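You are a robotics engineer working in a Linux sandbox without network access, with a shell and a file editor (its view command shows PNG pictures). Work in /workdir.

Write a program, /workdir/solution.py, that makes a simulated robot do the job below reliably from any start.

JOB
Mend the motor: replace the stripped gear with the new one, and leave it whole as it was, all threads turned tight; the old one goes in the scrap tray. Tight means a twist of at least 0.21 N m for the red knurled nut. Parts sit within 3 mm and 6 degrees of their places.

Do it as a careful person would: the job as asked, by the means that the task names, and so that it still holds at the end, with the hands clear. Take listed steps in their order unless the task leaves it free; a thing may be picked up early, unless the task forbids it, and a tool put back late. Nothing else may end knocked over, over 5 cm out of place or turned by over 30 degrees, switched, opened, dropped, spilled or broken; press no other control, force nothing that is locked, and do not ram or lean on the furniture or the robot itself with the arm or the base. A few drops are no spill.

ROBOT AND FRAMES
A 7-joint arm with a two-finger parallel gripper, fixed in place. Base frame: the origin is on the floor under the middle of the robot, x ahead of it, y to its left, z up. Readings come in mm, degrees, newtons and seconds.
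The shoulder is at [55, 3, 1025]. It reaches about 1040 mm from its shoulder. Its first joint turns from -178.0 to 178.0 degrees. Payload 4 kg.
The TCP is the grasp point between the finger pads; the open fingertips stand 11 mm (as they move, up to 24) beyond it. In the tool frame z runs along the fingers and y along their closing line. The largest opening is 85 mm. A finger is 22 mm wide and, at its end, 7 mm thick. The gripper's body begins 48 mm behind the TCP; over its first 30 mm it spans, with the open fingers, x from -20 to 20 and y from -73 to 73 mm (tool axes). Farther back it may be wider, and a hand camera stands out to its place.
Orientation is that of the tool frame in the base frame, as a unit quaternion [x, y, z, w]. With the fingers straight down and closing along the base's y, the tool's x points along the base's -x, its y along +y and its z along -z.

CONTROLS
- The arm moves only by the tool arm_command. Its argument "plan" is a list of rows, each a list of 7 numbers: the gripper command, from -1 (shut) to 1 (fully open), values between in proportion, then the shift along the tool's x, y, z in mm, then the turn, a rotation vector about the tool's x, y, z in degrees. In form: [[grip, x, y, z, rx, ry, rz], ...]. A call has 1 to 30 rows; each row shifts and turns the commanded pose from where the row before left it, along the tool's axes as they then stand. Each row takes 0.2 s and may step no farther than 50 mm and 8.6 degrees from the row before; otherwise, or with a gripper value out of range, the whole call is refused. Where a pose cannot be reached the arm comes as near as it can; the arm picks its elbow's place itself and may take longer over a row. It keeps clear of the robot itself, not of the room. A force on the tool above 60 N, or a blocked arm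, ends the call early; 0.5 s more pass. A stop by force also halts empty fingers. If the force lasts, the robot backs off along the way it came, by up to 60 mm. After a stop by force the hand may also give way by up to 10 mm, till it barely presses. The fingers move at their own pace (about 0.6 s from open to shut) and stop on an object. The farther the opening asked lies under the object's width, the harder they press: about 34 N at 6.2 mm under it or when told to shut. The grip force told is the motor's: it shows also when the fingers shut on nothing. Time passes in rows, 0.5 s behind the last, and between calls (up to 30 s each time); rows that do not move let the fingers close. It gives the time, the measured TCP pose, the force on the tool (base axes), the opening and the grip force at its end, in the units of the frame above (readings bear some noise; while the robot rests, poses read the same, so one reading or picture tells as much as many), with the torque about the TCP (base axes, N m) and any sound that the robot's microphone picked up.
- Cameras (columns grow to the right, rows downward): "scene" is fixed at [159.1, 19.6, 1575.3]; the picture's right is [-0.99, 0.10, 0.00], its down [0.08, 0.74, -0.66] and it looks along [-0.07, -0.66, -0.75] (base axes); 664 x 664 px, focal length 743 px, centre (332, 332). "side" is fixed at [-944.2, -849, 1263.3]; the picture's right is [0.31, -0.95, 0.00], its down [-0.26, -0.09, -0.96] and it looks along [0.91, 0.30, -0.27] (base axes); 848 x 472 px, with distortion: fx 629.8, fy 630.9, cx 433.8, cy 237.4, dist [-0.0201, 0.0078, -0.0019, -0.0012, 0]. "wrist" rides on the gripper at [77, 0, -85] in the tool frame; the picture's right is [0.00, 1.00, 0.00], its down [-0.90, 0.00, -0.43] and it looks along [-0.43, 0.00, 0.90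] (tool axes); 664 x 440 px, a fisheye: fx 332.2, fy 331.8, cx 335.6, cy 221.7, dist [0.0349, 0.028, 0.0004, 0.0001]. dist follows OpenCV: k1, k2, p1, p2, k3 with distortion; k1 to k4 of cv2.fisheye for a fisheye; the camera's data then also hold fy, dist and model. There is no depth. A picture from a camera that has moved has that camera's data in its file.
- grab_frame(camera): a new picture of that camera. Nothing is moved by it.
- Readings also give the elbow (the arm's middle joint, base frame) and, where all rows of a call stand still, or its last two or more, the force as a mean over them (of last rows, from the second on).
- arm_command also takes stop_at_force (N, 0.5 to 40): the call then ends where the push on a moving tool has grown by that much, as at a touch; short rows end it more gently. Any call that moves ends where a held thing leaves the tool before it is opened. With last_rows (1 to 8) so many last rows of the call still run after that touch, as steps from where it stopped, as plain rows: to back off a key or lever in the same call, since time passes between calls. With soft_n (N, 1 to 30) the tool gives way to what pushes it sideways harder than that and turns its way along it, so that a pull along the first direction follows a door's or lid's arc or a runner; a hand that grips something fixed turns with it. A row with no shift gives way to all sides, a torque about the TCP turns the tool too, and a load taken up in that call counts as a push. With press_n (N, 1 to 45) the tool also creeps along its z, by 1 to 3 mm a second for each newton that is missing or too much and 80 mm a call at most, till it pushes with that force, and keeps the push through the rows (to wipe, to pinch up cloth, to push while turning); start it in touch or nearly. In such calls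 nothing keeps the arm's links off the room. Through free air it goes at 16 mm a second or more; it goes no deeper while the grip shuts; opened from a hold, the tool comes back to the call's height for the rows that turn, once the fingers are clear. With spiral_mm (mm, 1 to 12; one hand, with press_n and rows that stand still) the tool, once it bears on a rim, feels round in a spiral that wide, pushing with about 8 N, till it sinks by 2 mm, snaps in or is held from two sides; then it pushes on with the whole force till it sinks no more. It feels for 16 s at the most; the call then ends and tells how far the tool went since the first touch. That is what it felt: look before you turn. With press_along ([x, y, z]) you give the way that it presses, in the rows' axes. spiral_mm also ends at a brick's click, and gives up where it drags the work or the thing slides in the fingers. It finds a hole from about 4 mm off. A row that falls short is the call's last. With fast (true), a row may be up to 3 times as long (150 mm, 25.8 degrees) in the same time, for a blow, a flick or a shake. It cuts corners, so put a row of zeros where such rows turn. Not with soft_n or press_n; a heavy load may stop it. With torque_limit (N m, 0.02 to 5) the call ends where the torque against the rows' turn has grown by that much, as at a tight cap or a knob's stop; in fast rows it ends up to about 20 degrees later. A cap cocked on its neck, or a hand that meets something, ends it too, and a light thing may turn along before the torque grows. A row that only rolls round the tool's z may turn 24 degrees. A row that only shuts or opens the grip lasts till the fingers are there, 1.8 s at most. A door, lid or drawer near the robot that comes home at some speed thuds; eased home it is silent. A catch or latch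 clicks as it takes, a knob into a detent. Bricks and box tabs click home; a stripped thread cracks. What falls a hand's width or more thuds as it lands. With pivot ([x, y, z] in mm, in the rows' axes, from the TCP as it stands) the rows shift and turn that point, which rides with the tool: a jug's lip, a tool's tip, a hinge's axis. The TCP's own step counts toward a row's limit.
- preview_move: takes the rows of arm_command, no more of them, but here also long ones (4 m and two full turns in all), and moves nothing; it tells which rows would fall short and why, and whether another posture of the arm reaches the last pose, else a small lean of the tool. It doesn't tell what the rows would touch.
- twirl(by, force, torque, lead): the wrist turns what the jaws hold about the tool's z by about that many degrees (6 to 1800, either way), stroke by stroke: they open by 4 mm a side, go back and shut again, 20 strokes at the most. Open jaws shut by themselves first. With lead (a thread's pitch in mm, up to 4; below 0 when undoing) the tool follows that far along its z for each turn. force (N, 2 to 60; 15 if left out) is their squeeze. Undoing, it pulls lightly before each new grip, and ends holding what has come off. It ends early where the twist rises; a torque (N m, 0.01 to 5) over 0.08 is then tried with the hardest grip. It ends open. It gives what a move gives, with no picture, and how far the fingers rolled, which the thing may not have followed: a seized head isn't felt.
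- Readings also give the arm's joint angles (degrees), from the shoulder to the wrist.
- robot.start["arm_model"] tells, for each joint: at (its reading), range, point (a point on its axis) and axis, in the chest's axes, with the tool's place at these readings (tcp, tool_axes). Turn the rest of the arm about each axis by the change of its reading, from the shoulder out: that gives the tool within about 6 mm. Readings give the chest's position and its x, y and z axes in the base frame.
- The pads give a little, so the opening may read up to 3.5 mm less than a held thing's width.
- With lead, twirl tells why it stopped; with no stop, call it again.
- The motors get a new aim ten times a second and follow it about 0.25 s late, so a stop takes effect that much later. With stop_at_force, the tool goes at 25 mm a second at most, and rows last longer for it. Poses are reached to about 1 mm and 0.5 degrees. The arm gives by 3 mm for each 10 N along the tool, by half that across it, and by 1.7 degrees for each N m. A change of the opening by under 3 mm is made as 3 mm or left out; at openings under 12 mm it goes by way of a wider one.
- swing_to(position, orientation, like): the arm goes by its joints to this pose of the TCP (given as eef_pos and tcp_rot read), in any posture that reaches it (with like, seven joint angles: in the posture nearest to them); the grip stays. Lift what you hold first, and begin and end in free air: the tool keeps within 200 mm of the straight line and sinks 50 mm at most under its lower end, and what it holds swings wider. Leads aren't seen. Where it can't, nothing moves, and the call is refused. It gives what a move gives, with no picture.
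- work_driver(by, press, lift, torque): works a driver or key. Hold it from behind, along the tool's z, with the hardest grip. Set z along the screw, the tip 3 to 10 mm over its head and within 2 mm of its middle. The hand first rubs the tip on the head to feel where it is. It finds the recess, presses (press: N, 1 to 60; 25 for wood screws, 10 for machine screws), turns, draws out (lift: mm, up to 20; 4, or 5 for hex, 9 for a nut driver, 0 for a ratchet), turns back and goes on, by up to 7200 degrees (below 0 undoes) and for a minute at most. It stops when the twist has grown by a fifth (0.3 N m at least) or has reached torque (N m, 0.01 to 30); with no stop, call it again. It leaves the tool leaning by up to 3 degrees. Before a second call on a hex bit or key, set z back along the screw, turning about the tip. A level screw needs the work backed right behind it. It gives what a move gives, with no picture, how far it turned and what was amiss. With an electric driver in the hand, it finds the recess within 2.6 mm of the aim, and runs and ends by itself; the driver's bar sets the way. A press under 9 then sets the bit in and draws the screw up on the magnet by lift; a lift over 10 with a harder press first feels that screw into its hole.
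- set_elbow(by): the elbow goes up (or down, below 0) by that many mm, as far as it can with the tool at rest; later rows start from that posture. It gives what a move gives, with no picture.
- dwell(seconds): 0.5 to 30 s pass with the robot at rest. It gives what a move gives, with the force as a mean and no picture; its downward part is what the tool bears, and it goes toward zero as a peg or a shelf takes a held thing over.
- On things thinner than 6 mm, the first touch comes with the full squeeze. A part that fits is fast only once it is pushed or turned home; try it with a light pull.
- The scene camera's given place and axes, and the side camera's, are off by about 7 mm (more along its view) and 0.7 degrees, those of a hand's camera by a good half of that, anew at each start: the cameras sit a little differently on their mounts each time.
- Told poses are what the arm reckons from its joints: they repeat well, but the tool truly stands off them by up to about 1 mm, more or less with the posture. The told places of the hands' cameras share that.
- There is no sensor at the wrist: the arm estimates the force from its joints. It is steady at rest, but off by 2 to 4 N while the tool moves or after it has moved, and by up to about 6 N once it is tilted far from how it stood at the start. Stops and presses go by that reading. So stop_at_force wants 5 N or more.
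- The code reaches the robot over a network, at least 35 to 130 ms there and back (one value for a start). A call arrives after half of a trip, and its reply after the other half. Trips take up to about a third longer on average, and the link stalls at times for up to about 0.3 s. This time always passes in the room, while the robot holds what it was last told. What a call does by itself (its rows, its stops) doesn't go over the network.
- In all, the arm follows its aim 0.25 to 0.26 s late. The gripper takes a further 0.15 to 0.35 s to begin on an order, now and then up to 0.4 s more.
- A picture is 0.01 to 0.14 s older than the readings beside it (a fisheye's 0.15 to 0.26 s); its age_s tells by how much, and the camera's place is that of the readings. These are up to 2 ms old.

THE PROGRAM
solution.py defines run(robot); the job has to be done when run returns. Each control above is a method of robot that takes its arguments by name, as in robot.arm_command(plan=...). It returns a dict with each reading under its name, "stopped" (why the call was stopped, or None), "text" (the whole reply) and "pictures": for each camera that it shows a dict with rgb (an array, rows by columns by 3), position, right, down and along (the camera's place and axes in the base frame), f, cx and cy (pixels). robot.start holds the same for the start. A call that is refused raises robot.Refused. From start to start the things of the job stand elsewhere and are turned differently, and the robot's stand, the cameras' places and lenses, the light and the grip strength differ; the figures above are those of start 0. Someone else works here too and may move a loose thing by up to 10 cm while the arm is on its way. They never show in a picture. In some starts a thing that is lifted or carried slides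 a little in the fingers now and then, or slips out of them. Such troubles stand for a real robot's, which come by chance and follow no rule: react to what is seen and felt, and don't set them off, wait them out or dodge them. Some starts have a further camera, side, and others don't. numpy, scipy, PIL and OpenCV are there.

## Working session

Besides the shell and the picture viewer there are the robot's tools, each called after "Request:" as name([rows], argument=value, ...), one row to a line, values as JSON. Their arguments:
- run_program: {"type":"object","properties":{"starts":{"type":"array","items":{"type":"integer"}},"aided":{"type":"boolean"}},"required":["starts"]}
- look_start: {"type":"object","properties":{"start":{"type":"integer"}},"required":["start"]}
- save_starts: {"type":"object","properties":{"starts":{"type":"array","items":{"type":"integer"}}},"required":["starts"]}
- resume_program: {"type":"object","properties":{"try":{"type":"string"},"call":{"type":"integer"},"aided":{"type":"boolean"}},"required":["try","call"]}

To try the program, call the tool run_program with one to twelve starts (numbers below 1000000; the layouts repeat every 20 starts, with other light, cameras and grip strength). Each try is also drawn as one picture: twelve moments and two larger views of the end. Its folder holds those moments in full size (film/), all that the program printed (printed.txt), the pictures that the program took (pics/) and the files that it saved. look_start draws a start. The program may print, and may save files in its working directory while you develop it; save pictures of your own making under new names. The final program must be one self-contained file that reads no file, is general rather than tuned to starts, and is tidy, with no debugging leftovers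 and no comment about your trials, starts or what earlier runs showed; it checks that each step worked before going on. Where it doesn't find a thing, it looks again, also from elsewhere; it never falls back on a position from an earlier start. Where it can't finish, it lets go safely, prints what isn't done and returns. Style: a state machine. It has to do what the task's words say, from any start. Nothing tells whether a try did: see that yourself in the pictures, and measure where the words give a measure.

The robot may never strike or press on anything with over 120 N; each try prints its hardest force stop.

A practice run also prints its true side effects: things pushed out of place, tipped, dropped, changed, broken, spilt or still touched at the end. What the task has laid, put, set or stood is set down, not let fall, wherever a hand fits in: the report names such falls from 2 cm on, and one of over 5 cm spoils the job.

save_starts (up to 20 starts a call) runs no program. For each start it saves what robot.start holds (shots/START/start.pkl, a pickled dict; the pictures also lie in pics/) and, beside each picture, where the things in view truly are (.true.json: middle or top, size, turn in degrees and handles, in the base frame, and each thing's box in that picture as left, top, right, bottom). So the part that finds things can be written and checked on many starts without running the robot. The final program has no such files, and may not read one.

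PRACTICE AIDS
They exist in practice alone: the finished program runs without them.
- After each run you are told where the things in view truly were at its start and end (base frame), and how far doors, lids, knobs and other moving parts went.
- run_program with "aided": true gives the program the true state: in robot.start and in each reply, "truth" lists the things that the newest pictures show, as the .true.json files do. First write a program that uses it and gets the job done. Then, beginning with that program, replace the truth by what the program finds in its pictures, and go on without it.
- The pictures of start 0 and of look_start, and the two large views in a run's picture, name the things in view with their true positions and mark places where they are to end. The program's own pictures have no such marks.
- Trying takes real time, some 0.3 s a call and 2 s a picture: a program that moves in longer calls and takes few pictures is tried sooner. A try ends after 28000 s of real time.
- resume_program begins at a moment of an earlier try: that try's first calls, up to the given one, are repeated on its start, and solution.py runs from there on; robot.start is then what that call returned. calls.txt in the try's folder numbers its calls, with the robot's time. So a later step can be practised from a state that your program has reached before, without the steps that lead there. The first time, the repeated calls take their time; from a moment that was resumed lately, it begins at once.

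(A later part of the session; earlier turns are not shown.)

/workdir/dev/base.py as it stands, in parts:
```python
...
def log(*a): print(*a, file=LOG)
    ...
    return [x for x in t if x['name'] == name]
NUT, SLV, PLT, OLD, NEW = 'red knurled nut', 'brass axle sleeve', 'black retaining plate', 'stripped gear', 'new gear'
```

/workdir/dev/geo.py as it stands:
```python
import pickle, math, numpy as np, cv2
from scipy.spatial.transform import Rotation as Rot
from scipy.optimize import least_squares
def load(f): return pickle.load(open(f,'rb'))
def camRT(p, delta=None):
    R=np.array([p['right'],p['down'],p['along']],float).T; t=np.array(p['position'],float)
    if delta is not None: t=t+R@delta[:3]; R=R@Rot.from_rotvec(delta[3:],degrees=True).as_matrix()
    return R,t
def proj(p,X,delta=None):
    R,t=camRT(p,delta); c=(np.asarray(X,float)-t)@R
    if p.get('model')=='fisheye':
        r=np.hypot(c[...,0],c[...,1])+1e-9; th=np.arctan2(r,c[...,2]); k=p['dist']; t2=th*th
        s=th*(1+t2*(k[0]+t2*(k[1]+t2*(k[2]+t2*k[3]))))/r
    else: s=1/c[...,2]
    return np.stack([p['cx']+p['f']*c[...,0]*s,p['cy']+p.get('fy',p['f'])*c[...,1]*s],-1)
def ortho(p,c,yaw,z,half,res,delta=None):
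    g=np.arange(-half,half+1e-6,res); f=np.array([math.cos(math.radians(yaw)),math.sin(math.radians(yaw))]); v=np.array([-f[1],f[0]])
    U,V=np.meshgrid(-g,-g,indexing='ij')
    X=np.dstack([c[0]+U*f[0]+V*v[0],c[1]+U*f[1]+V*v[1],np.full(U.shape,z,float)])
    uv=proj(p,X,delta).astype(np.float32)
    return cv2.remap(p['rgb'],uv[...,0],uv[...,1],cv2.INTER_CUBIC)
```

View /tmp/m1.png

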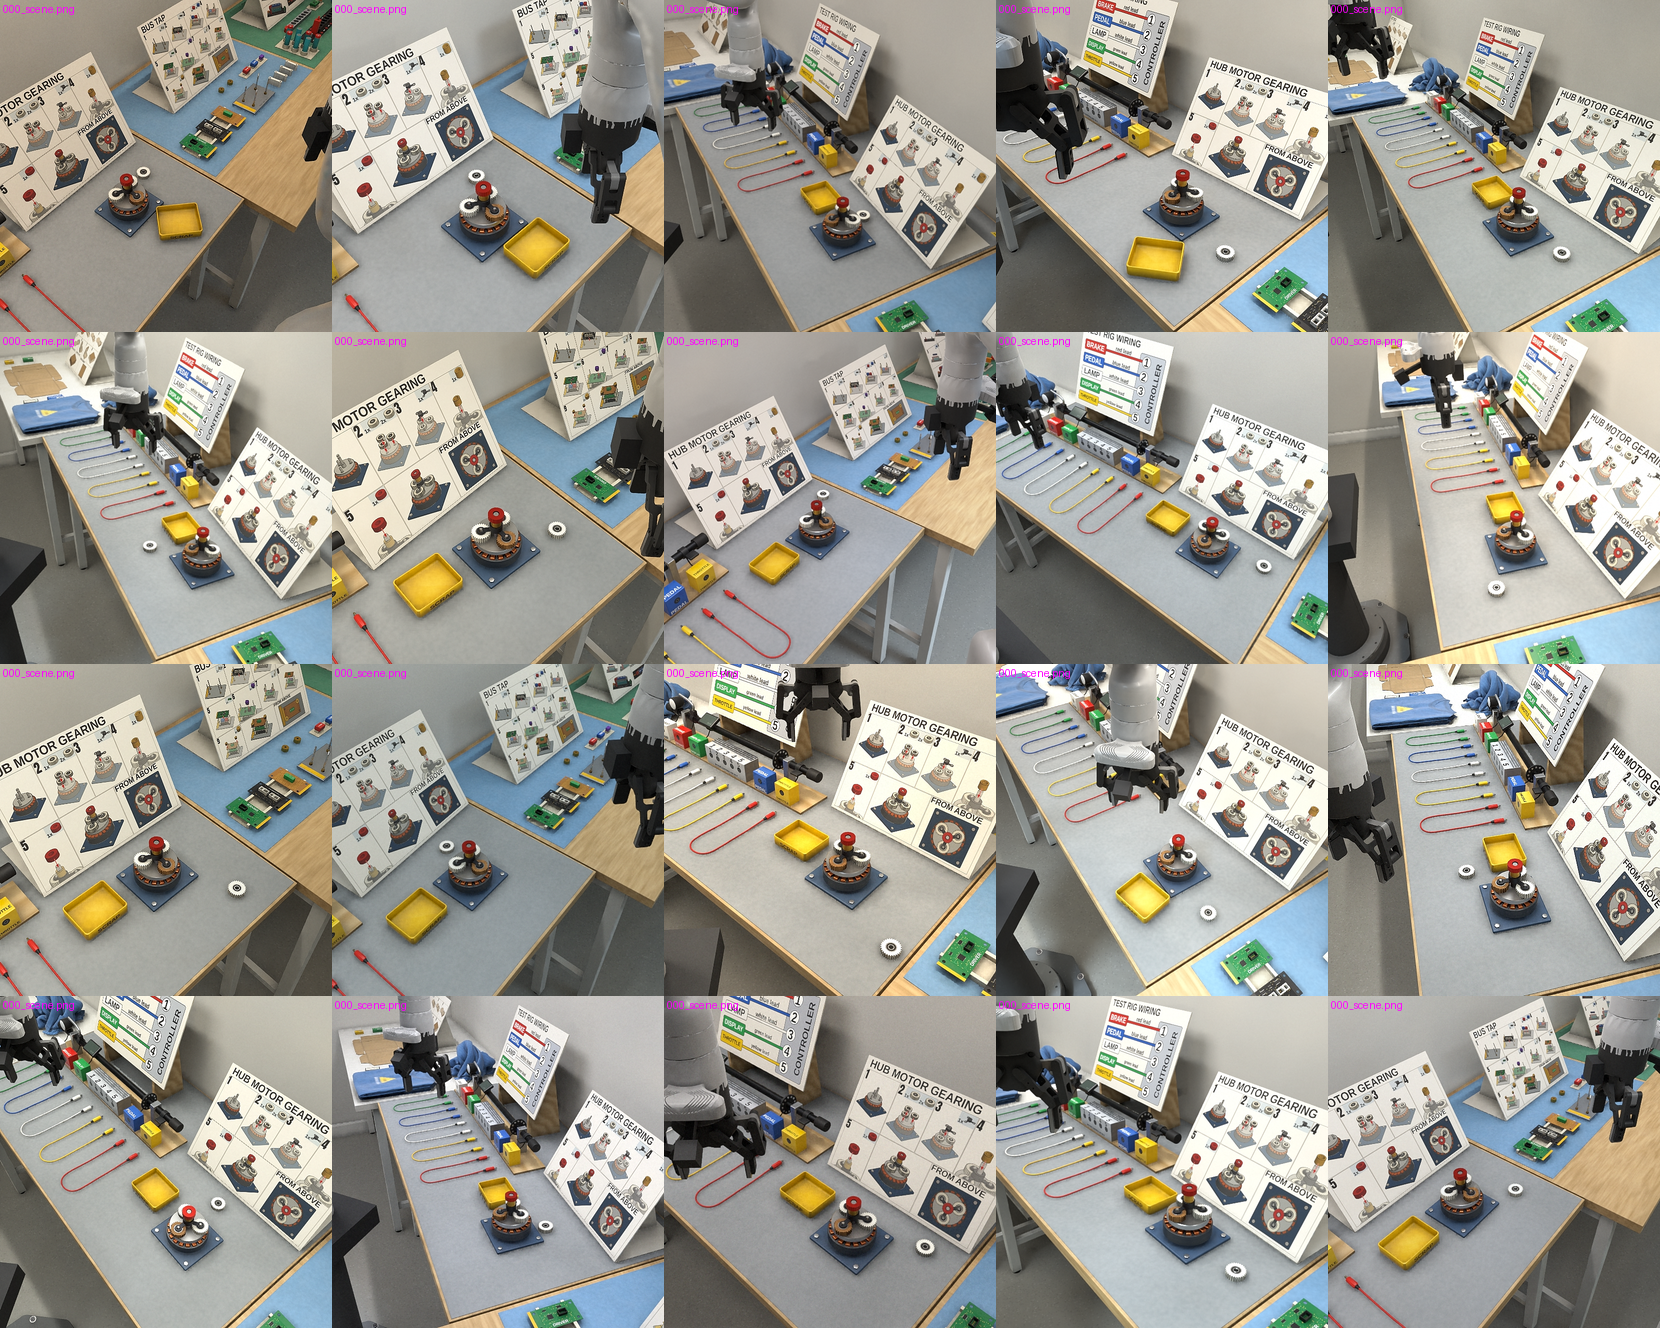

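View /tmp/m2.png

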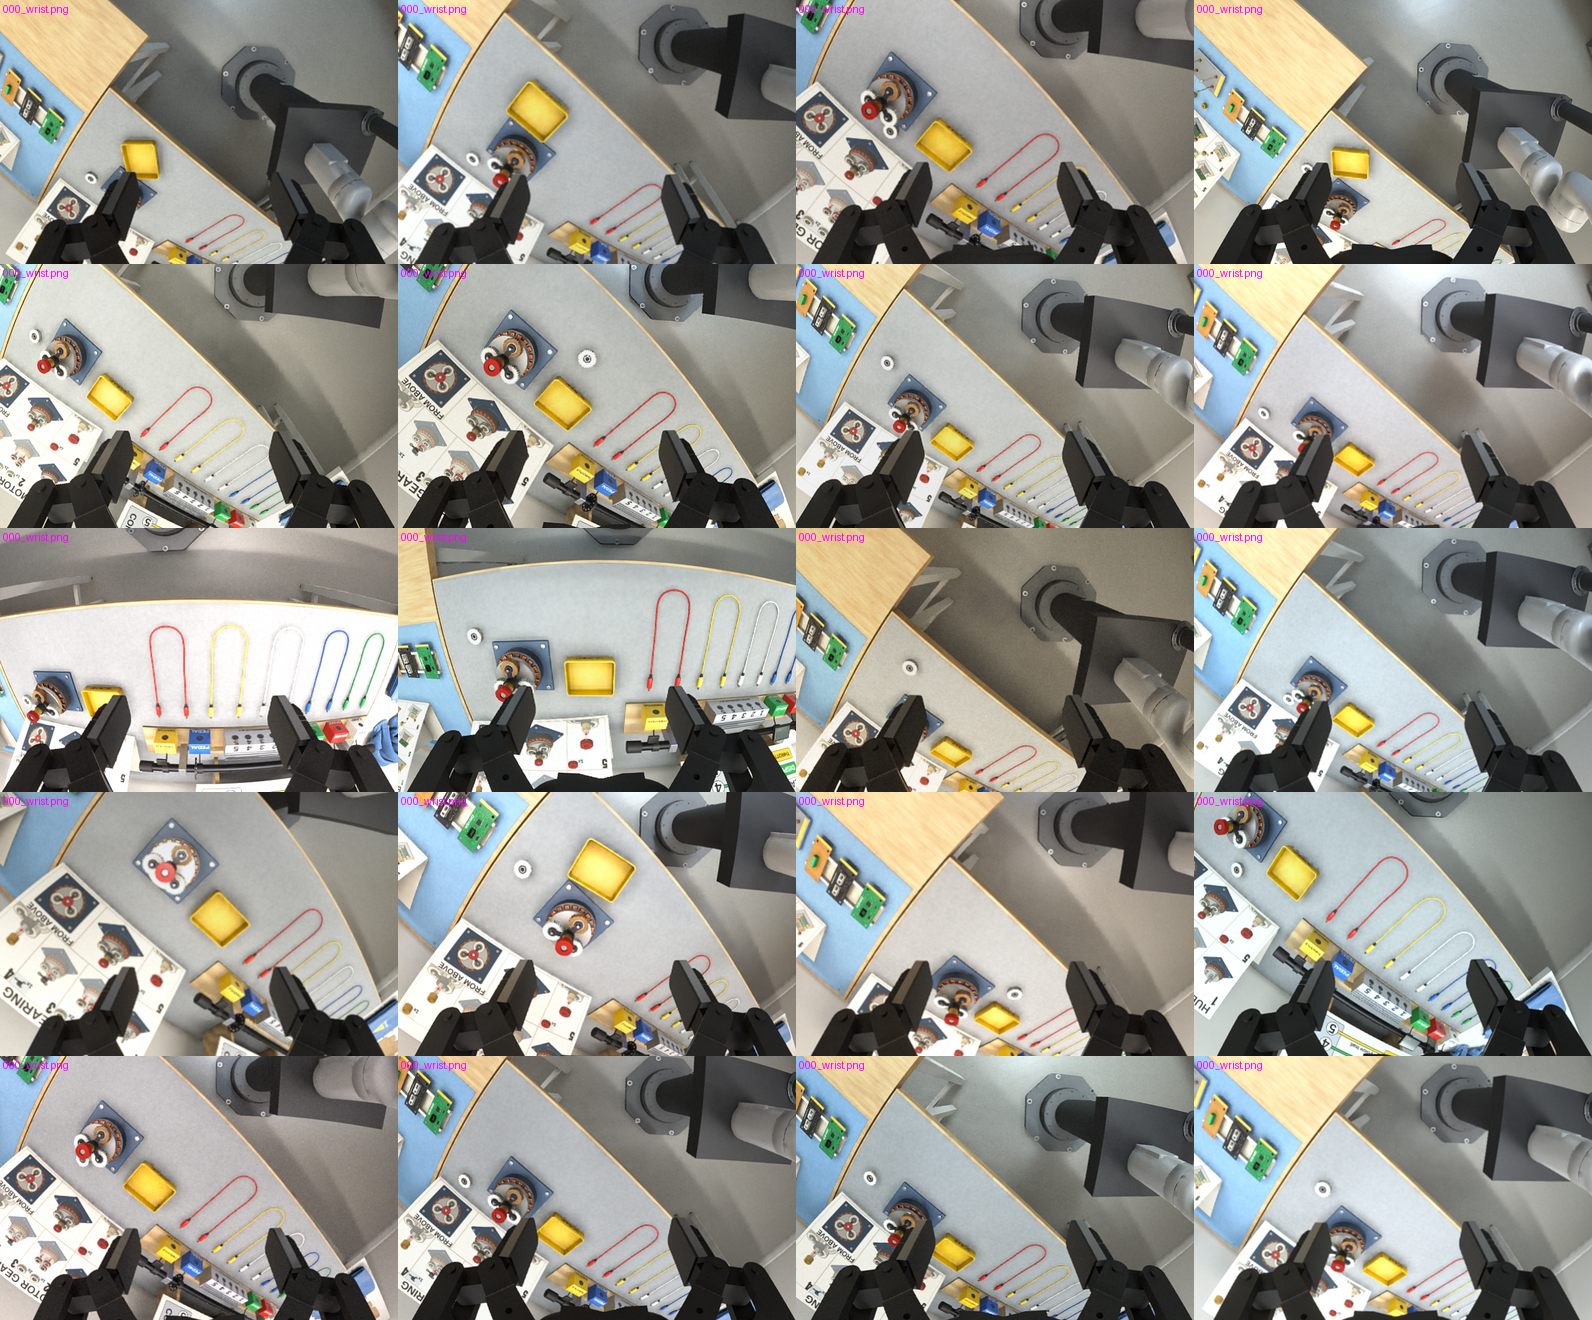

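```bash
mkdir -p /workdir/src; cd /workdir; cat > dev/dims.py <<'E'
import sys; sys.path.insert(0,'dev')
from geo import *
from PIL import Image
def frame(yaw):
    f=np.array([math.cos(math.radians(yaw)),math.sin(math.radians(yaw)),0]); return f,np.array([-f[1],f[0],0])
def tr(p,n): return [t for t in p['truth'] if t['name']==n][0]
for run in ('006_start0','006_start3','006_start8','006_start14'):
    P=[load(f'runs/{run}/{n}.pkl') for n in 's0 s1 s2 s3 s4 nut_off slv_on old_on new_hover end'.split()]
    n=tr(P[1],'red knurled nut'); c=n['centre']; yaw=n['yaw']+270
    x=np.array([0,0,0,0,0,0,c[0],c[1],yaw,54,59,752.]); 
    def bolts(x):
        f,v=frame(x[8]); return [np.array([x[6],x[7],x[11]])+a*x[9]*f+b*x[10]*v for a in (1,-1) for b in (1,-1)]
    for it,half in enumerate((18,12,10)):
        obs=[]
        for p in P:
            for i,B in enumerate(bolts(x)):
                o=ortho(p,B,135,B[2],half+4,0.25,x[:6]).astype(np.float32)
                blue=(o[...,2]-o[...,0])/(o.sum(2)+20)
                k=np.zeros((73,73),np.float32); cv2.circle(k,(36,36),20,1,-1); m=np.zeros_like(k); cv2.circle(m,(36,36),34,1,-1)
                r=cv2.matchTemplate(-blue,k,cv2.TM_CCOEFF_NORMED,mask=m); r=np.nan_to_num(r,posinf=0)
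                _,s,_,l=cv2.minMaxLoc(r); h=(r.shape[0]-1)/2
                f,v=frame(135); X=B-(l[1]-h)*.25*f-(l[0]-h)*.25*v
                if s>0.78: obs.append((p,i,proj(p,X,x[:6])))
        def res(x):
            B=bolts(x); return np.concatenate([proj(p,B[i],x[:6])-uv for p,i,uv in obs]+[x[:3]/8,x[3:6]/1,[(x[11]-751)*3]])
        r=least_squares(res,x,loss='soft_l1',f_scale=0.5); x=r.x
    print(run,c,len(obs),np.round(x,2),np.round(np.median(abs(r.fun)),2))
    np.save(f'/tmp/cal_{run}.npy',x)
run='006_start14'; x=np.load(f'/tmp/cal_{run}.npy')
tiles=[]
for n,name,z,half in (('plt_parked','black retaining plate',746,45),('plt_parked','black retaining plate',758,45),('plt_got','black retaining plate',746,45),('new_seen','new gear',755,25),('new_got','new gear',755,25),('slv_got','brass axle sleeve',758,25),('nut_got','red knurled nut',757,25),('new_done','new gear',819,25),('old_on',None,752,25)):
    p=load(f'runs/{run}/{n}.pkl'); c=np.array(tr(p,name)['centre'],float) if name else np.array([x[6],x[7],0])+54*frame(135)[0]+59*frame(135)[1]
    if name and 'plate' in name: c+=7.9*frame(135)[0]
    o=ortho(p,c,135,z,half,half/250,x[:6]).copy()
    for k in range(-40,41,5):
        q=int(250+k*250/half)
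        cv2.line(o,(q,0),(q,12 if k%10 else 24),(255,0,255),1); cv2.line(o,(0,q),(12 if k%10 else 24,q),(255,0,255),1)
    tiles.append(o)
Image.fromarray(np.vstack([np.hstack(tiles[i:i+3]) for i in (0,3,6)])).save('/tmp/m1.png')
E
python dev/dims.py
```

```text
006_start0 [179.0, -574.0, 859.0] 22 [-1.7500e+00 -5.9400e+00  2.1300e+00 -4.0000e-01  3.0000e-02 -6.0000e-02
  1.7850e+02 -5.7425e+02  1.3499e+02  5.2480e+01  5.7430e+01  7.5101e+02] 0.17
006_start3 [285.0, -538.0, 859.0] 25 [ 2.0400e+00  1.2000e+00 -6.1300e+00  5.7000e-01 -2.3000e-01 -1.5000e-01
  2.8497e+02 -5.3861e+02  1.3508e+02  5.2840e+01  5.7700e+01  7.5099e+02] 0.23
006_start8 [632.0, -229.0, 859.0] 24 [ 1.7700e+00 -1.7000e-01  7.5300e+00  1.3000e-01 -1.2000e-01  1.2000e-01
  6.3242e+02 -2.2850e+02  1.7997e+02  5.2850e+01  5.7890e+01  7.5101e+02] 0.16
006_start14 [426.0, -538.0, 859.0] 23 [-9.5000e-01 -2.5200e+00  5.2900e+00 -2.4000e-01 -2.2000e-01 -1.2000e-01
  4.2740e+02 -5.3830e+02  1.3486e+02  5.2410e+01  5.7660e+01  7.5101e+02] 0.15
```

View /tmp/m1.png

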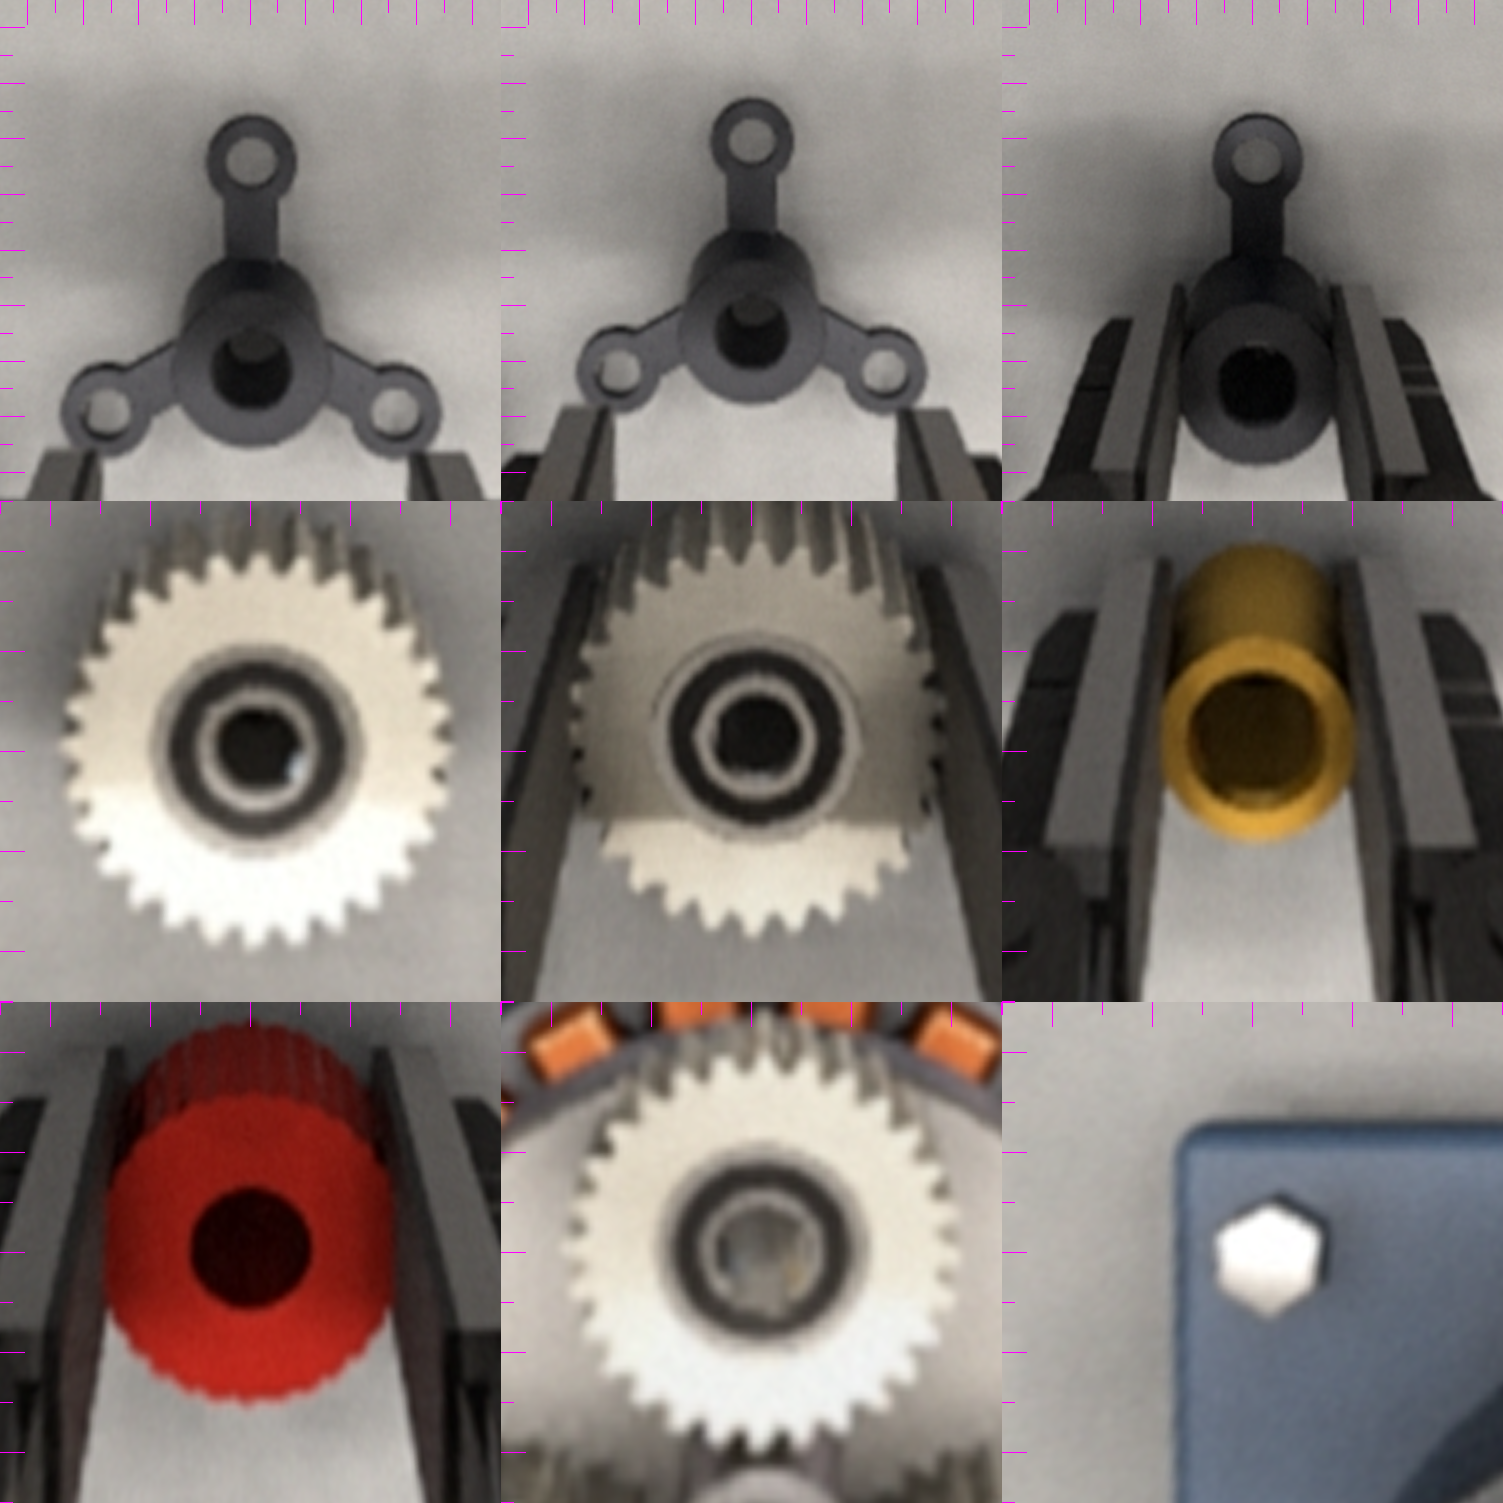

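```bash
cd /workdir; cat > src/a_vision.py <<'E'
"""Mend the hub motor: swap the stripped gear for the new one and put everything back.

Lengths are in mm, angles in degrees. A heading is the direction in which the wrist camera
stands from the fingers. Heights of the motor's parts are counted from the bench mat.
"""
import itertools
import math
from dataclasses import dataclass, replace
from functools import cached_property

import cv2
import numpy as np
from scipy.optimize import least_squares
from scipy.spatial.transform import Rotation

UP = np.array([0.0, 0.0, 1.0])

# The motor.
BASE_HALF, BASE_TOP = 67.5, 8.0
BOLT_SPACING, BOLT_TOP = 55.5, 12.0
BODY_RADIUS, BODY_TOP = 56.0, 78.0
PIN_CIRCLE, PIN_TOP = 31.0, 84.5
AXLE_TOP = 123.0
THREAD_PITCH = 1.75


def wrap(angle, period=360.0):
    return (angle + period / 2) % period - period / 2


def towards(angle):
    angle = np.radians(angle)
    return np.stack([np.cos(angle), np.sin(angle), 0.0 * angle], -1)


def bearing(vector):
    return math.degrees(math.atan2(vector[1], vector[0]))


def spin(angle):
    return Rotation.from_euler('z', angle, degrees=True).as_matrix()


def at_height(point, z):
    return np.array([point[0], point[1], z], float)


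def apart(a, b):
    return math.hypot(a[0] - b[0], a[1] - b[1])


# ---------------------------------------------------------------- shapes of the parts

def circle(radius, low, high, count=36, centre=(0, 0, 0), inward=False):
    """Outline points of a round wall: rows of x, y, normal x, normal y, lowest z, highest z."""
    out = towards(np.arange(count) * 360.0 / count)
    return np.c_[(centre + radius * out)[:, :2], (-out if inward else out)[:, :2],
                 np.full(count, low), np.full(count, high)]


def plate_outline():
    rows = [circle(13.5, 0, 16)]
    for angle in (0, 120, 240):
        arm, side = towards(angle), towards(angle + 90)
        eye = circle(8.2, 0, 3.5, 24, PIN_CIRCLE * arm)
        rows += [eye[eye[:, 2:4] @ arm[:2] > -0.7], circle(4.6, 0, 3.5, 16, PIN_CIRCLE * arm, inward=True)]
        rows += [[[*(r * arm + 5 * s * side)[:2], *(s * side)[:2], 0, 3.5]] for r in (17, 19, 21, 23) for s in (-1, 1)]
    return np.vstack(rows)


def bearing_outline():
    return np.vstack([circle(9.1, 13, 13), circle(6.1, 13, 13, 24, inward=True)])


@dataclass(frozen=True, eq=False)
class Part:
    name: str
    colour: str             # the View channel that is high inside the outline
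    outline: np.ndarray
    height: float
    width: float            # where the fingers take it
    radius: float           # of its footprint
    seat: float             # height of its underside on the motor
    tip_gap: float          # fingertips above its underside
    period: float = 0.0     # its symmetry, where its turn matters


NUT = Part('red nut', 'red', circle(15.8, 0, 15), 15, 31, 16, 109.5, 2.0)
SLEEVE = Part('brass sleeve', 'yellow', circle(10.2, 0, 16), 16, 20.5, 11, 94, 2.0)
PLATE = Part('retaining plate', 'dark', plate_outline(), 16, 27, 39, 78, 5.5, period=120)
OLD_GEAR = Part('stripped gear', 'dark', bearing_outline(), 13, 39, 20, 64, 1.5)
NEW_GEAR = Part('new gear', 'dark', bearing_outline(), 13, 39, 20, 64, 1.5)
BOLT = Part('bolt', 'steel', circle(5.5, 2, 4), 4, 11, 6, BASE_TOP, 0)


@dataclass
class Sighting:
    """The middle of a part's underside, its turn, and how well its outline fits there."""
    position: np.ndarray
    yaw: float = 0.0
    score: float = 0.0


# ---------------------------------------------------------------- pictures

class View:
    """A picture with its camera's geometry. `mount` is the camera's shift and turn off its told pose."""

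    def __init__(self, picture, mount):
        self.lens, self.mount = picture, mount
        rgb = np.asarray(picture['rgb'], np.float32)
        top, low = rgb.max(2), rgb.min(2)
        grey = (top - low < 0.22 * top) & (top > 0.5 * np.percentile(top, 85))
        self.rgb = rgb / np.median(rgb[grey] if grey.any() else rgb.reshape(-1, 3) + 1, axis=0)

    def pose(self, mount=None):
        mount = self.mount if mount is None else mount
        axes = np.array([self.lens['right'], self.lens['down'], self.lens['along']], float).T
        return (self.lens['position'] + axes @ mount[:3],
                axes @ Rotation.from_rotvec(mount[3:], degrees=True).as_matrix())

    def project(self, points, mount=None):
        eye, axes = self.pose(mount)
        x, y, z = np.moveaxis((np.asarray(points, float) - eye) @ axes, -1, 0)
        if self.lens.get('model') == 'fisheye':
            r = np.hypot(x, y) + 1e-9
            angle = np.arctan2(r, z)
            scale = angle * np.polyval([*self.lens['dist'][3::-1], 1.0], angle ** 2) / r
        else:
            scale = 1 / np.maximum(z, 1e-3)
        return np.stack([self.lens['cx'] + self.lens['f'] * x * scale,
                         self.lens['cy'] + self.lens.get('fy', self.lens['f']) * y * scale], -1)

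    def sample(self, image, points):
        """The image's values where these points appear (two leading axes); 0 outside the picture."""
        pixels = np.clip(self.project(points), -10, 1e4).astype(np.float32)
        return cv2.remap(image, pixels[..., 0], pixels[..., 1], cv2.INTER_LINEAR)

    def _chroma(self, formula):
        r, g, b = np.moveaxis(self.rgb, -1, 0)
        return np.clip(formula(r, g, b) / (self.rgb.max(2) + 0.1), 0, 1).astype(np.float32)

    @cached_property
    def red(self):
        return np.minimum(2.0 * self._chroma(lambda r, g, b: r - g - abs(g - b)), 1)

    @cached_property
    def yellow(self):
        return np.minimum(2.2 * self._chroma(lambda r, g, b: np.minimum(r, g) - b), 1)

    @cached_property
    def brown(self):
        return np.minimum(2.5 * self._chroma(lambda r, g, b: r - b), 1)

    @cached_property
    def blue(self):
        return np.minimum(4.0 * self._chroma(lambda r, g, b: b - r), 1)

    @cached_property
    def steel(self):
        return 1 - self.blue

    @cached_property
    def dark(self):
        return np.clip(np.log(1.4 / (self.rgb.mean(2) + 0.1)) / 1.4, 0, 1).astype(np.float32)


def grid(centre, half, step):
    """Points of a level square round `centre`; rows run along y, columns along x."""
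    offsets = np.arange(-round(half / step), round(half / step) + 1) * step
    x, y = np.meshgrid(offsets, offsets)
    return centre + np.dstack([x, y, 0 * x])


def outline_contrast(view, part, positions, yaw, gap):
    """Mean step of the part's colour across its silhouette, for each of several positions."""
    turn = spin(yaw)[:2, :2]
    points, normals = part.outline[:, :2] @ turn.T, part.outline[:, 2:4] @ turn.T
    to_eye = (view.pose()[0] - positions.mean(0))[:2] - points
    z = np.where((to_eye * normals).sum(1) > 0, part.outline[:, 4], part.outline[:, 5])
    inner, outer = (view.sample(getattr(view, part.colour), positions[:, None] + np.c_[points + s * normals, z])
                    for s in (-gap, gap))
    return (inner - outer).mean(1)


def fit(views, part, guess, reach=6.0, free_height=False):
    """The best fit of an upright part's outline within about `reach` of a guess."""
    best, step = replace(guess), reach / 4
    span = range(-4, 5)
    while True:
        shifts = step * np.array(list(itertools.product(span, span, span if free_height else [0])), float)
        positions, gap = best.position + shifts, float(np.clip(step, 1.0, 2.0))
        yaws = [best.yaw + 2.0 * step * k for k in span] if part.period else [best.yaw]
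        scores = np.array([np.mean([outline_contrast(view, part, positions, yaw, gap) for view in views], 0)
                           for yaw in yaws])
        i, j = np.unravel_index(scores.argmax(), scores.shape)
        best = Sighting(positions[j], yaws[i], float(scores[i, j]))
        if step < 0.12:
            return best
        step, span = step * 0.45, range(-2, 3)
E
cat > dev/t_const.py <<'E'
import sys; sys.path.insert(0,'src')
from a_vision import *
import pickle
np.set_printoptions(suppress=True,precision=2,linewidth=200)
def tr(p,n): return [t for t in p['truth'] if t['name']==n][0]
for run in ('006_start0','006_start3','006_start8','006_start14'):
    P=[pickle.load(open(f'runs/{run}/{n}.pkl','rb')) for n in 's0 s1 s2 s3 s4 slv_on old_on new_hover'.split()]
    x0=np.load(f'/tmp/cal_{run}.npy'); mount=x0[:6].copy(); V=[View(p,mount) for p in P]
    x=np.r_[x0[:9],53,58,753,866.5]
    def marks(x):
        c=np.array([x[6],x[7],0]); 
        return [c+a*x[9]*towards(x[8])+b*x[10]*towards(x[8]+90)+UP*x[11] for a in (1,-1) for b in (1,-1)]+[c+UP*(x[12]-7.5)]
    for it in range(3):
        obs=[]
        for k,v in enumerate(V):
            for i,m in enumerate(marks(x)):
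                part=BOLT if i<4 else NUT
                if i==4 and k>4: continue
                off=UP*(4 if i<4 else 7.5)
                s=fit([v],part,Sighting(m-off),4)
                if it==2: print('%.2f'%s.score,end=' ' if i<4 else '|')
                if s.score>0.3: obs.append((v,i,v.project(s.position+off)))
        def res(x):
            M=marks(x); return np.concatenate([v.project(M[i],x[:6])-uv for v,i,uv in obs]+[x[:3]/8,x[3:6]/1,[(x[12]-866.5)*10]])
        r=least_squares(res,x,loss='soft_l1',f_scale=0.5); x=r.x; mount[:]=x[:6]
    print(); print(run,len(obs),x,np.median(abs(r.fun)).round(2),[ (r.fun[2*k:2*k+2]).round(1).tolist() for k,o in enumerate(obs) if o[1]==4])
    np.save(f'/tmp/cal2_{run}.npy',x)
E
python dev/t_const.py
```

```text
0.29 0.34 0.31 0.26 0.56|0.31 0.40 0.24 0.21 0.75|0.49 0.30 0.54 0.40 0.69|0.43 0.49 0.45 0.35 0.67|0.44 0.48 0.41 0.34 0.72|0.37 0.45 0.19 0.12 0.58 0.71 0.09 0.01 0.50 0.57 0.16 0.01 
006_start0 27 [  -1.81   -4.79    0.07   -0.37    0.05   -0.1   178.52 -574.06  135.04   52.49   57.58  754.53  866.5 ] 0.22 [[-0.2, -0.7], [-0.4, 0.7], [-1.1, -0.6], [0.5, 0.4], [-0.0, -0.4]]
0.32 0.37 0.33 0.32 0.58|0.33 0.39 0.19 0.18 0.73|0.54 0.35 0.53 0.37 0.68|0.55 0.51 0.42 0.33 0.77|0.53 0.50 0.42 0.31 0.70|0.37 0.40 0.02 0.20 0.58 0.68 0.00 0.00 0.50 0.62 0.04 0.01 
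006_start3 29 [   1.33    1.71   -6.97    0.53   -0.08   -0.24  284.91 -538.49  135.25   52.7    57.81  753.56  866.5 ] 0.18 [[-0.1, -0.2], [-0.6, 1.4], [-0.4, -0.2], [0.2, -0.1], [-0.1, -0.1]]
0.37 0.43 0.30 0.30 0.59|0.42 0.46 0.19 0.20 0.80|0.64 0.37 0.64 0.40 0.80|0.61 0.56 0.55 0.50 0.79|0.61 0.62 0.53 0.47 0.73|0.44 0.46 0.08 0.17 0.61 0.66 0.00 0.00 0.52 0.59 0.13 0.24 
006_start8 28 [   1.95    0.05    7.15    0.1    -0.16    0.23  632.36 -228.54  179.82   52.84   57.99  753.05  866.5 ] 0.16 [[0.3, 0.1], [-0.2, 0.9], [0.5, -0.2], [-0.2, -0.1], [-0.2, -0.4]]
0.26 0.29 0.30 0.28 0.51|0.27 0.30 0.20 0.12 0.75|0.47 0.24 0.54 0.36 0.77|0.48 0.33 0.39 0.32 0.76|0.49 0.34 0.35 0.28 0.68|0.28 0.35 0.17 0.08 0.56 0.63 0.00 0.00 0.45 0.54 0.00 0.00 
006_start14 21 [  -0.92   -2.47    4.04   -0.33   -0.19   -0.02  427.33 -538.21  134.68   52.75   57.96  753.02  866.5 ] 0.16 [[-0.2, -0.4], [0.5, 0.2], [-0.2, 0.1], [0.0, -0.0], [-0.1, -0.3]]
```

```bash
cd /workdir; python - <<'E'
s=open('src/a_vision.py').read()
i=s.index('def outline_contrast')
s=s[:i]+'''def silhouette(view, part, position, yaw):
    """The outline as the camera sees it: points from the part's middle, and their outward normals."""
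    turn = spin(yaw)[:2, :2]
    points, normals = part.outline[:, :2] @ turn.T, part.outline[:, 2:4] @ turn.T
    wall_in_view = (((view.pose()[0] - position)[:2] - points) * normals).sum(1) > 0
    z = np.where(wall_in_view, part.outline[:, 4], part.outline[:, 5])
    return np.c_[points, z], np.c_[normals, 0 * z]


def seek(views, part, guess, reach, step=1.5):
    """The place within `reach` of a guess where the part's colour steps most across its outline."""
    places = grid(guess.position, reach, step).reshape(-1, 1, 3)
    best = replace(guess, score=-1.0)
    for yaw in guess.yaw + (np.arange(-12, 13, 4) if part.period else np.zeros(1)):
        scores = 0
        for view in views:
            points, normals = silhouette(view, part, guess.position, yaw)
            inner, outer = (view.sample(getattr(view, part.colour), places + points + gap * normals)
                            for gap in (-step, step))
            scores = scores + (inner - outer).mean(1) / len(views)
        if scores.max() > best.score:
            best = Sighting(places[scores.argmax(), 0], yaw, scores.max())
    return best


def fit(views, part, guess, reach=6.0, free_height=False):
    """Fit an upright part's outline to the edges near a guess. The score is the share of it that is found."""
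    found = seek(views, part, guess, reach)
    position, yaw = found.position.copy(), found.yaw
    for span in (2.4, 1.8, 1.4, 1.4):
        offsets = np.arange(-span, span + 0.01, 0.1)
        slopes, misses, strengths = [], [], []
        for view in views:
            points, normals = silhouette(view, part, position, yaw)
            lines = (position + points)[:, None] + offsets[:, None] * normals[:, None]
            inner, outer = (view.sample(getattr(view, part.colour), lines + gap * normals[:, None])
                            for gap in (-0.5, 0.5))
            steps = cv2.GaussianBlur(inner - outer, (7, 1), 1.5)
            peak = steps.argmax(1)
            rays = position + points - view.pose()[0]
            slopes.append(np.c_[normals[:, :2], free_height * (rays * normals).sum(1) / -rays[:, 2],
                                np.radians(np.cross(points, normals)[:, 2])])
            misses.append(offsets[peak])
            strengths.append(steps.max(1) * (peak > 0) * (peak < len(offsets) - 1))
        slopes, misses, strengths = np.vstack(slopes), np.concatenate(misses), np.concatenate(strengths)
        trust = np.clip(strengths / max(0.5 * np.percentile(strengths, 75), 0.02) - 0.3, 0, 1)
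        weights = trust
        for _ in range(6):
            change = np.linalg.solve(slopes.T * weights @ slopes + 1e-3 * np.eye(4), slopes.T * weights @ misses)
            rest = misses - slopes @ change
            weights = trust / (1 + (rest / 0.5) ** 2)
        position, yaw = position + change[:3], yaw + change[3]
    return Sighting(position, yaw, float(np.mean((trust > 0.2) & (abs(rest) < 0.6))))
'''
s=s.replace("(self.rgb.max(2) + 0.1), 0, 1)","(self.rgb.max(2) + SOFT), 0, 1)").replace("UP = np","SOFT = 0.1\nUP = np")
s=s.replace("np.minimum(2.0 * self._chroma(lambda r, g, b: r - g - abs(g - b)), 1)","self._chroma(lambda r, g, b: r - g - abs(g - b)) * (1 + SOFT)")
s=s.replace("np.minimum(2.2 * self._chroma(lambda r, g, b: np.minimum(r, g) - b), 1)","self._chroma(lambda r, g, b: np.minimum(r, g) - b) * (1 + SOFT)")
s=s.replace("np.minimum(4.0 * self._chroma(lambda r, g, b: b - r), 1)","self._chroma(lambda r, g, b: b - r) * (1 + SOFT)")
s=s.replace("return 1 - self.blue","return (0.25 * self.rgb.mean(2) - 2 * self.blue).astype(np.float32)")
open('src/a_vision.py','w').write(s)
t=open('dev/t_const.py').read()
t=t.replace("import pickle","import pickle, a_vision; a_vision.SOFT=float(sys.argv[1])").replace("s.score>0.3","s.score>0.6")
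open('dev/t_const.py','w').write(t)
E
for s in 0.1 1 4; do python dev/t_const.py $s; done
```

```text
0.97 0.78 0.42 0.50 0.75|0.83 0.86 0.28 0.25 0.69|0.92 0.50 0.86 0.58 0.53|0.75 0.92 0.81 0.69 0.56|0.81 0.92 0.78 0.83 0.67|0.75 0.69 0.31 0.33 0.67 0.67 0.14 0.33 0.75 0.72 0.28 0.28 
006_start0 23 [  -1.65   -4.15   -0.79   -0.36    0.01    0.    178.42 -574.03  134.93   52.38   57.46  756.08  866.5 ] 0.15 [[-0.2, -0.4], [-0.3, 0.4], [-0.0, -0.4]]
0.83 0.92 0.56 0.50 0.78|0.78 0.83 0.22 0.19 0.67|0.67 0.64 0.61 0.53 0.67|0.50 0.61 0.75 0.75 0.61|0.86 0.64 0.81 0.75 0.67|0.69 0.67 0.31 0.28 0.75 0.69 0.28 0.28 0.72 0.83 0.39 0.33 
006_start3 25 [   1.43    2.2    -7.7     0.53   -0.09   -0.27  284.84 -538.42  135.3    52.64   57.76  754.52  866.5 ] 0.16 [[-0.2, 0.0], [-0.6, 1.1], [-0.2, -0.9], [0.1, -0.0], [0.1, 0.1]]
0.72 0.89 0.50 0.53 0.67|0.86 0.86 0.22 0.25 0.81|0.81 0.58 0.81 0.53 0.83|0.50 0.61 0.86 0.86 0.64|0.69 0.64 0.89 0.83 0.58|0.58 0.75 0.36 0.39 0.64 0.64 0.19 0.22 0.69 0.75 0.33 0.33 
006_start8 22 [   2.      0.39    5.88    0.08   -0.17    0.02  632.35 -228.45  180.06   52.94   58.02  753.84  866.5 ] 0.16 [[0.2, 0.2], [0.1, 0.6], [0.5, -1.4], [-0.4, -0.0]]
0.94 0.78 0.47 0.50 0.69|0.86 0.86 0.22 0.19 0.75|0.94 0.61 0.89 0.58 0.67|0.89 0.78 1.00 1.00 0.61|0.92 0.92 0.97 1.00 0.67|0.81 0.92 0.31 0.31 0.83 0.89 0.19 0.28 0.92 1.00 0.22 0.28 
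006_start14 26 [  -0.98   -1.91    3.18   -0.29   -0.17   -0.21  427.45 -538.16  134.94   52.76   57.95  754.03  866.5 ] 0.17 [[-0.1, 0.3], [0.8, 0.5], [-0.2, -0.8], [-0.0, -0.0], [-0.1, -0.1]]
0.83 0.75 0.47 0.50 0.72|0.83 0.75 0.25 0.19 0.58|0.83 0.44 0.81 0.58 0.58|0.61 0.78 0.75 0.67 0.56|0.58 0.83 0.75 0.89 0.61|0.64 0.58 0.33 0.31 0.56 0.58 0.17 0.31 0.69 0.61 0.25 0.25 
006_start0 18 [  -1.47   -4.74   -0.14   -0.42   -0.02   -0.07  178.46 -574.06  134.98   52.42   57.45  755.35  866.5 ] 0.09 [[-0.2, -0.1], [-0.0, 0.1]]
0.67 0.81 0.56 0.56 0.69|0.78 0.75 0.22 0.19 0.64|0.56 0.58 0.58 0.47 0.64|0.50 0.61 0.75 0.69 0.61|0.86 0.53 0.81 0.58 0.61|0.61 0.64 0.31 0.33 0.61 0.64 0.28 0.28 0.67 0.67 0.33 0.33 
006_start3 20 [   1.46    2.41   -7.28    0.58   -0.11   -0.3   284.82 -538.4   135.35   52.46   57.74  754.39  866.5 ] 0.14 [[-0.1, -0.0], [-0.6, 0.9], [-0.2, -1.4], [0.1, 0.0], [0.1, 0.1]]
0.67 0.75 0.50 0.53 0.61|0.81 0.81 0.25 0.31 0.72|0.72 0.58 0.64 0.53 0.72|0.53 0.56 0.83 0.78 0.64|0.69 0.69 0.83 0.78 0.58|0.47 0.75 0.36 0.39 0.50 0.58 0.19 0.19 0.67 0.69 0.28 0.31 
006_start8 19 [   1.93    0.35    5.39    0.1    -0.14   -0.04  632.36 -228.46  180.11   53.17   58.27  753.33  866.5 ] 0.08 [[0.0, 0.3], [0.0, 0.4], [0.2, -1.0], [-0.4, -0.0]]
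0.89 0.81 0.50 0.47 0.64|0.81 0.83 0.22 0.25 0.67|0.92 0.56 0.89 0.61 0.53|0.81 0.75 1.00 0.94 0.58|0.86 0.81 0.92 0.97 0.58|0.75 0.89 0.28 0.31 0.78 0.75 0.17 0.25 0.86 1.00 0.22 0.25 
006_start14 23 [  -0.77   -1.45    2.69   -0.23   -0.21   -0.26  427.53 -538.22  134.96   52.77   58.02  754.38  866.5 ] 0.14 [[-0.2, 0.0], [0.5, -0.1]]
0.81 0.67 0.53 0.53 0.56|0.81 0.75 0.28 0.28 0.61|0.72 0.47 0.78 0.56 0.61|0.58 0.50 0.67 0.56 0.56|0.44 0.69 0.72 0.72 0.58|0.56 0.53 0.31 0.31 0.47 0.53 0.17 0.31 0.61 0.53 0.19 0.33 
006_start0 13 [  -1.81   -4.56   -0.45   -0.48    0.04    0.04  178.41 -573.92  134.91   52.28   57.33  756.65  866.5 ] 0.11 [[0.0, 0.3], [-0.3, -0.3]]
0.61 0.78 0.53 0.56 0.47|0.78 0.69 0.28 0.19 0.36|0.58 0.58 0.50 0.39 0.44|0.42 0.53 0.69 0.67 0.39|0.78 0.53 0.81 0.56 0.50|0.58 0.61 0.31 0.33 0.56 0.64 0.28 0.28 0.64 0.72 0.36 0.33 
006_start3 12 [   1.5    -1.39   -0.64    0.54   -0.12   -0.17  284.88 -538.56  135.21   52.76   57.91  746.11  866.5 ] 0.12 []
0.58 0.72 0.44 0.53 0.64|0.83 0.81 0.28 0.31 0.75|0.64 0.58 0.64 0.50 0.69|0.53 0.53 0.81 0.83 0.69|0.58 0.56 0.78 0.75 0.61|0.50 0.78 0.36 0.39 0.61 0.61 0.19 0.25 0.67 0.69 0.28 0.31 
006_start8 19 [   1.97    0.15    5.88    0.04   -0.17    0.07  632.33 -228.49  180.02   53.01   58.05  753.76  866.5 ] 0.15 [[0.3, 0.2], [0.1, 0.4], [0.4, -0.4], [-0.2, -0.0], [-0.2, -0.2]]
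0.89 0.75 0.50 0.50 0.72|0.75 0.81 0.25 0.22 0.67|0.92 0.56 0.94 0.58 0.58|0.78 0.72 1.00 0.89 0.58|0.75 0.64 0.83 0.92 0.56|0.81 0.92 0.28 0.31 0.69 0.72 0.19 0.28 0.78 1.00 0.22 0.28 
006_start14 22 [  -0.74   -1.49    2.86   -0.21   -0.21   -0.27  427.56 -538.24  134.97   52.81   58.07  754.11  866.5 ] 0.13 [[-0.2, -0.1], [0.5, -0.0]]
```

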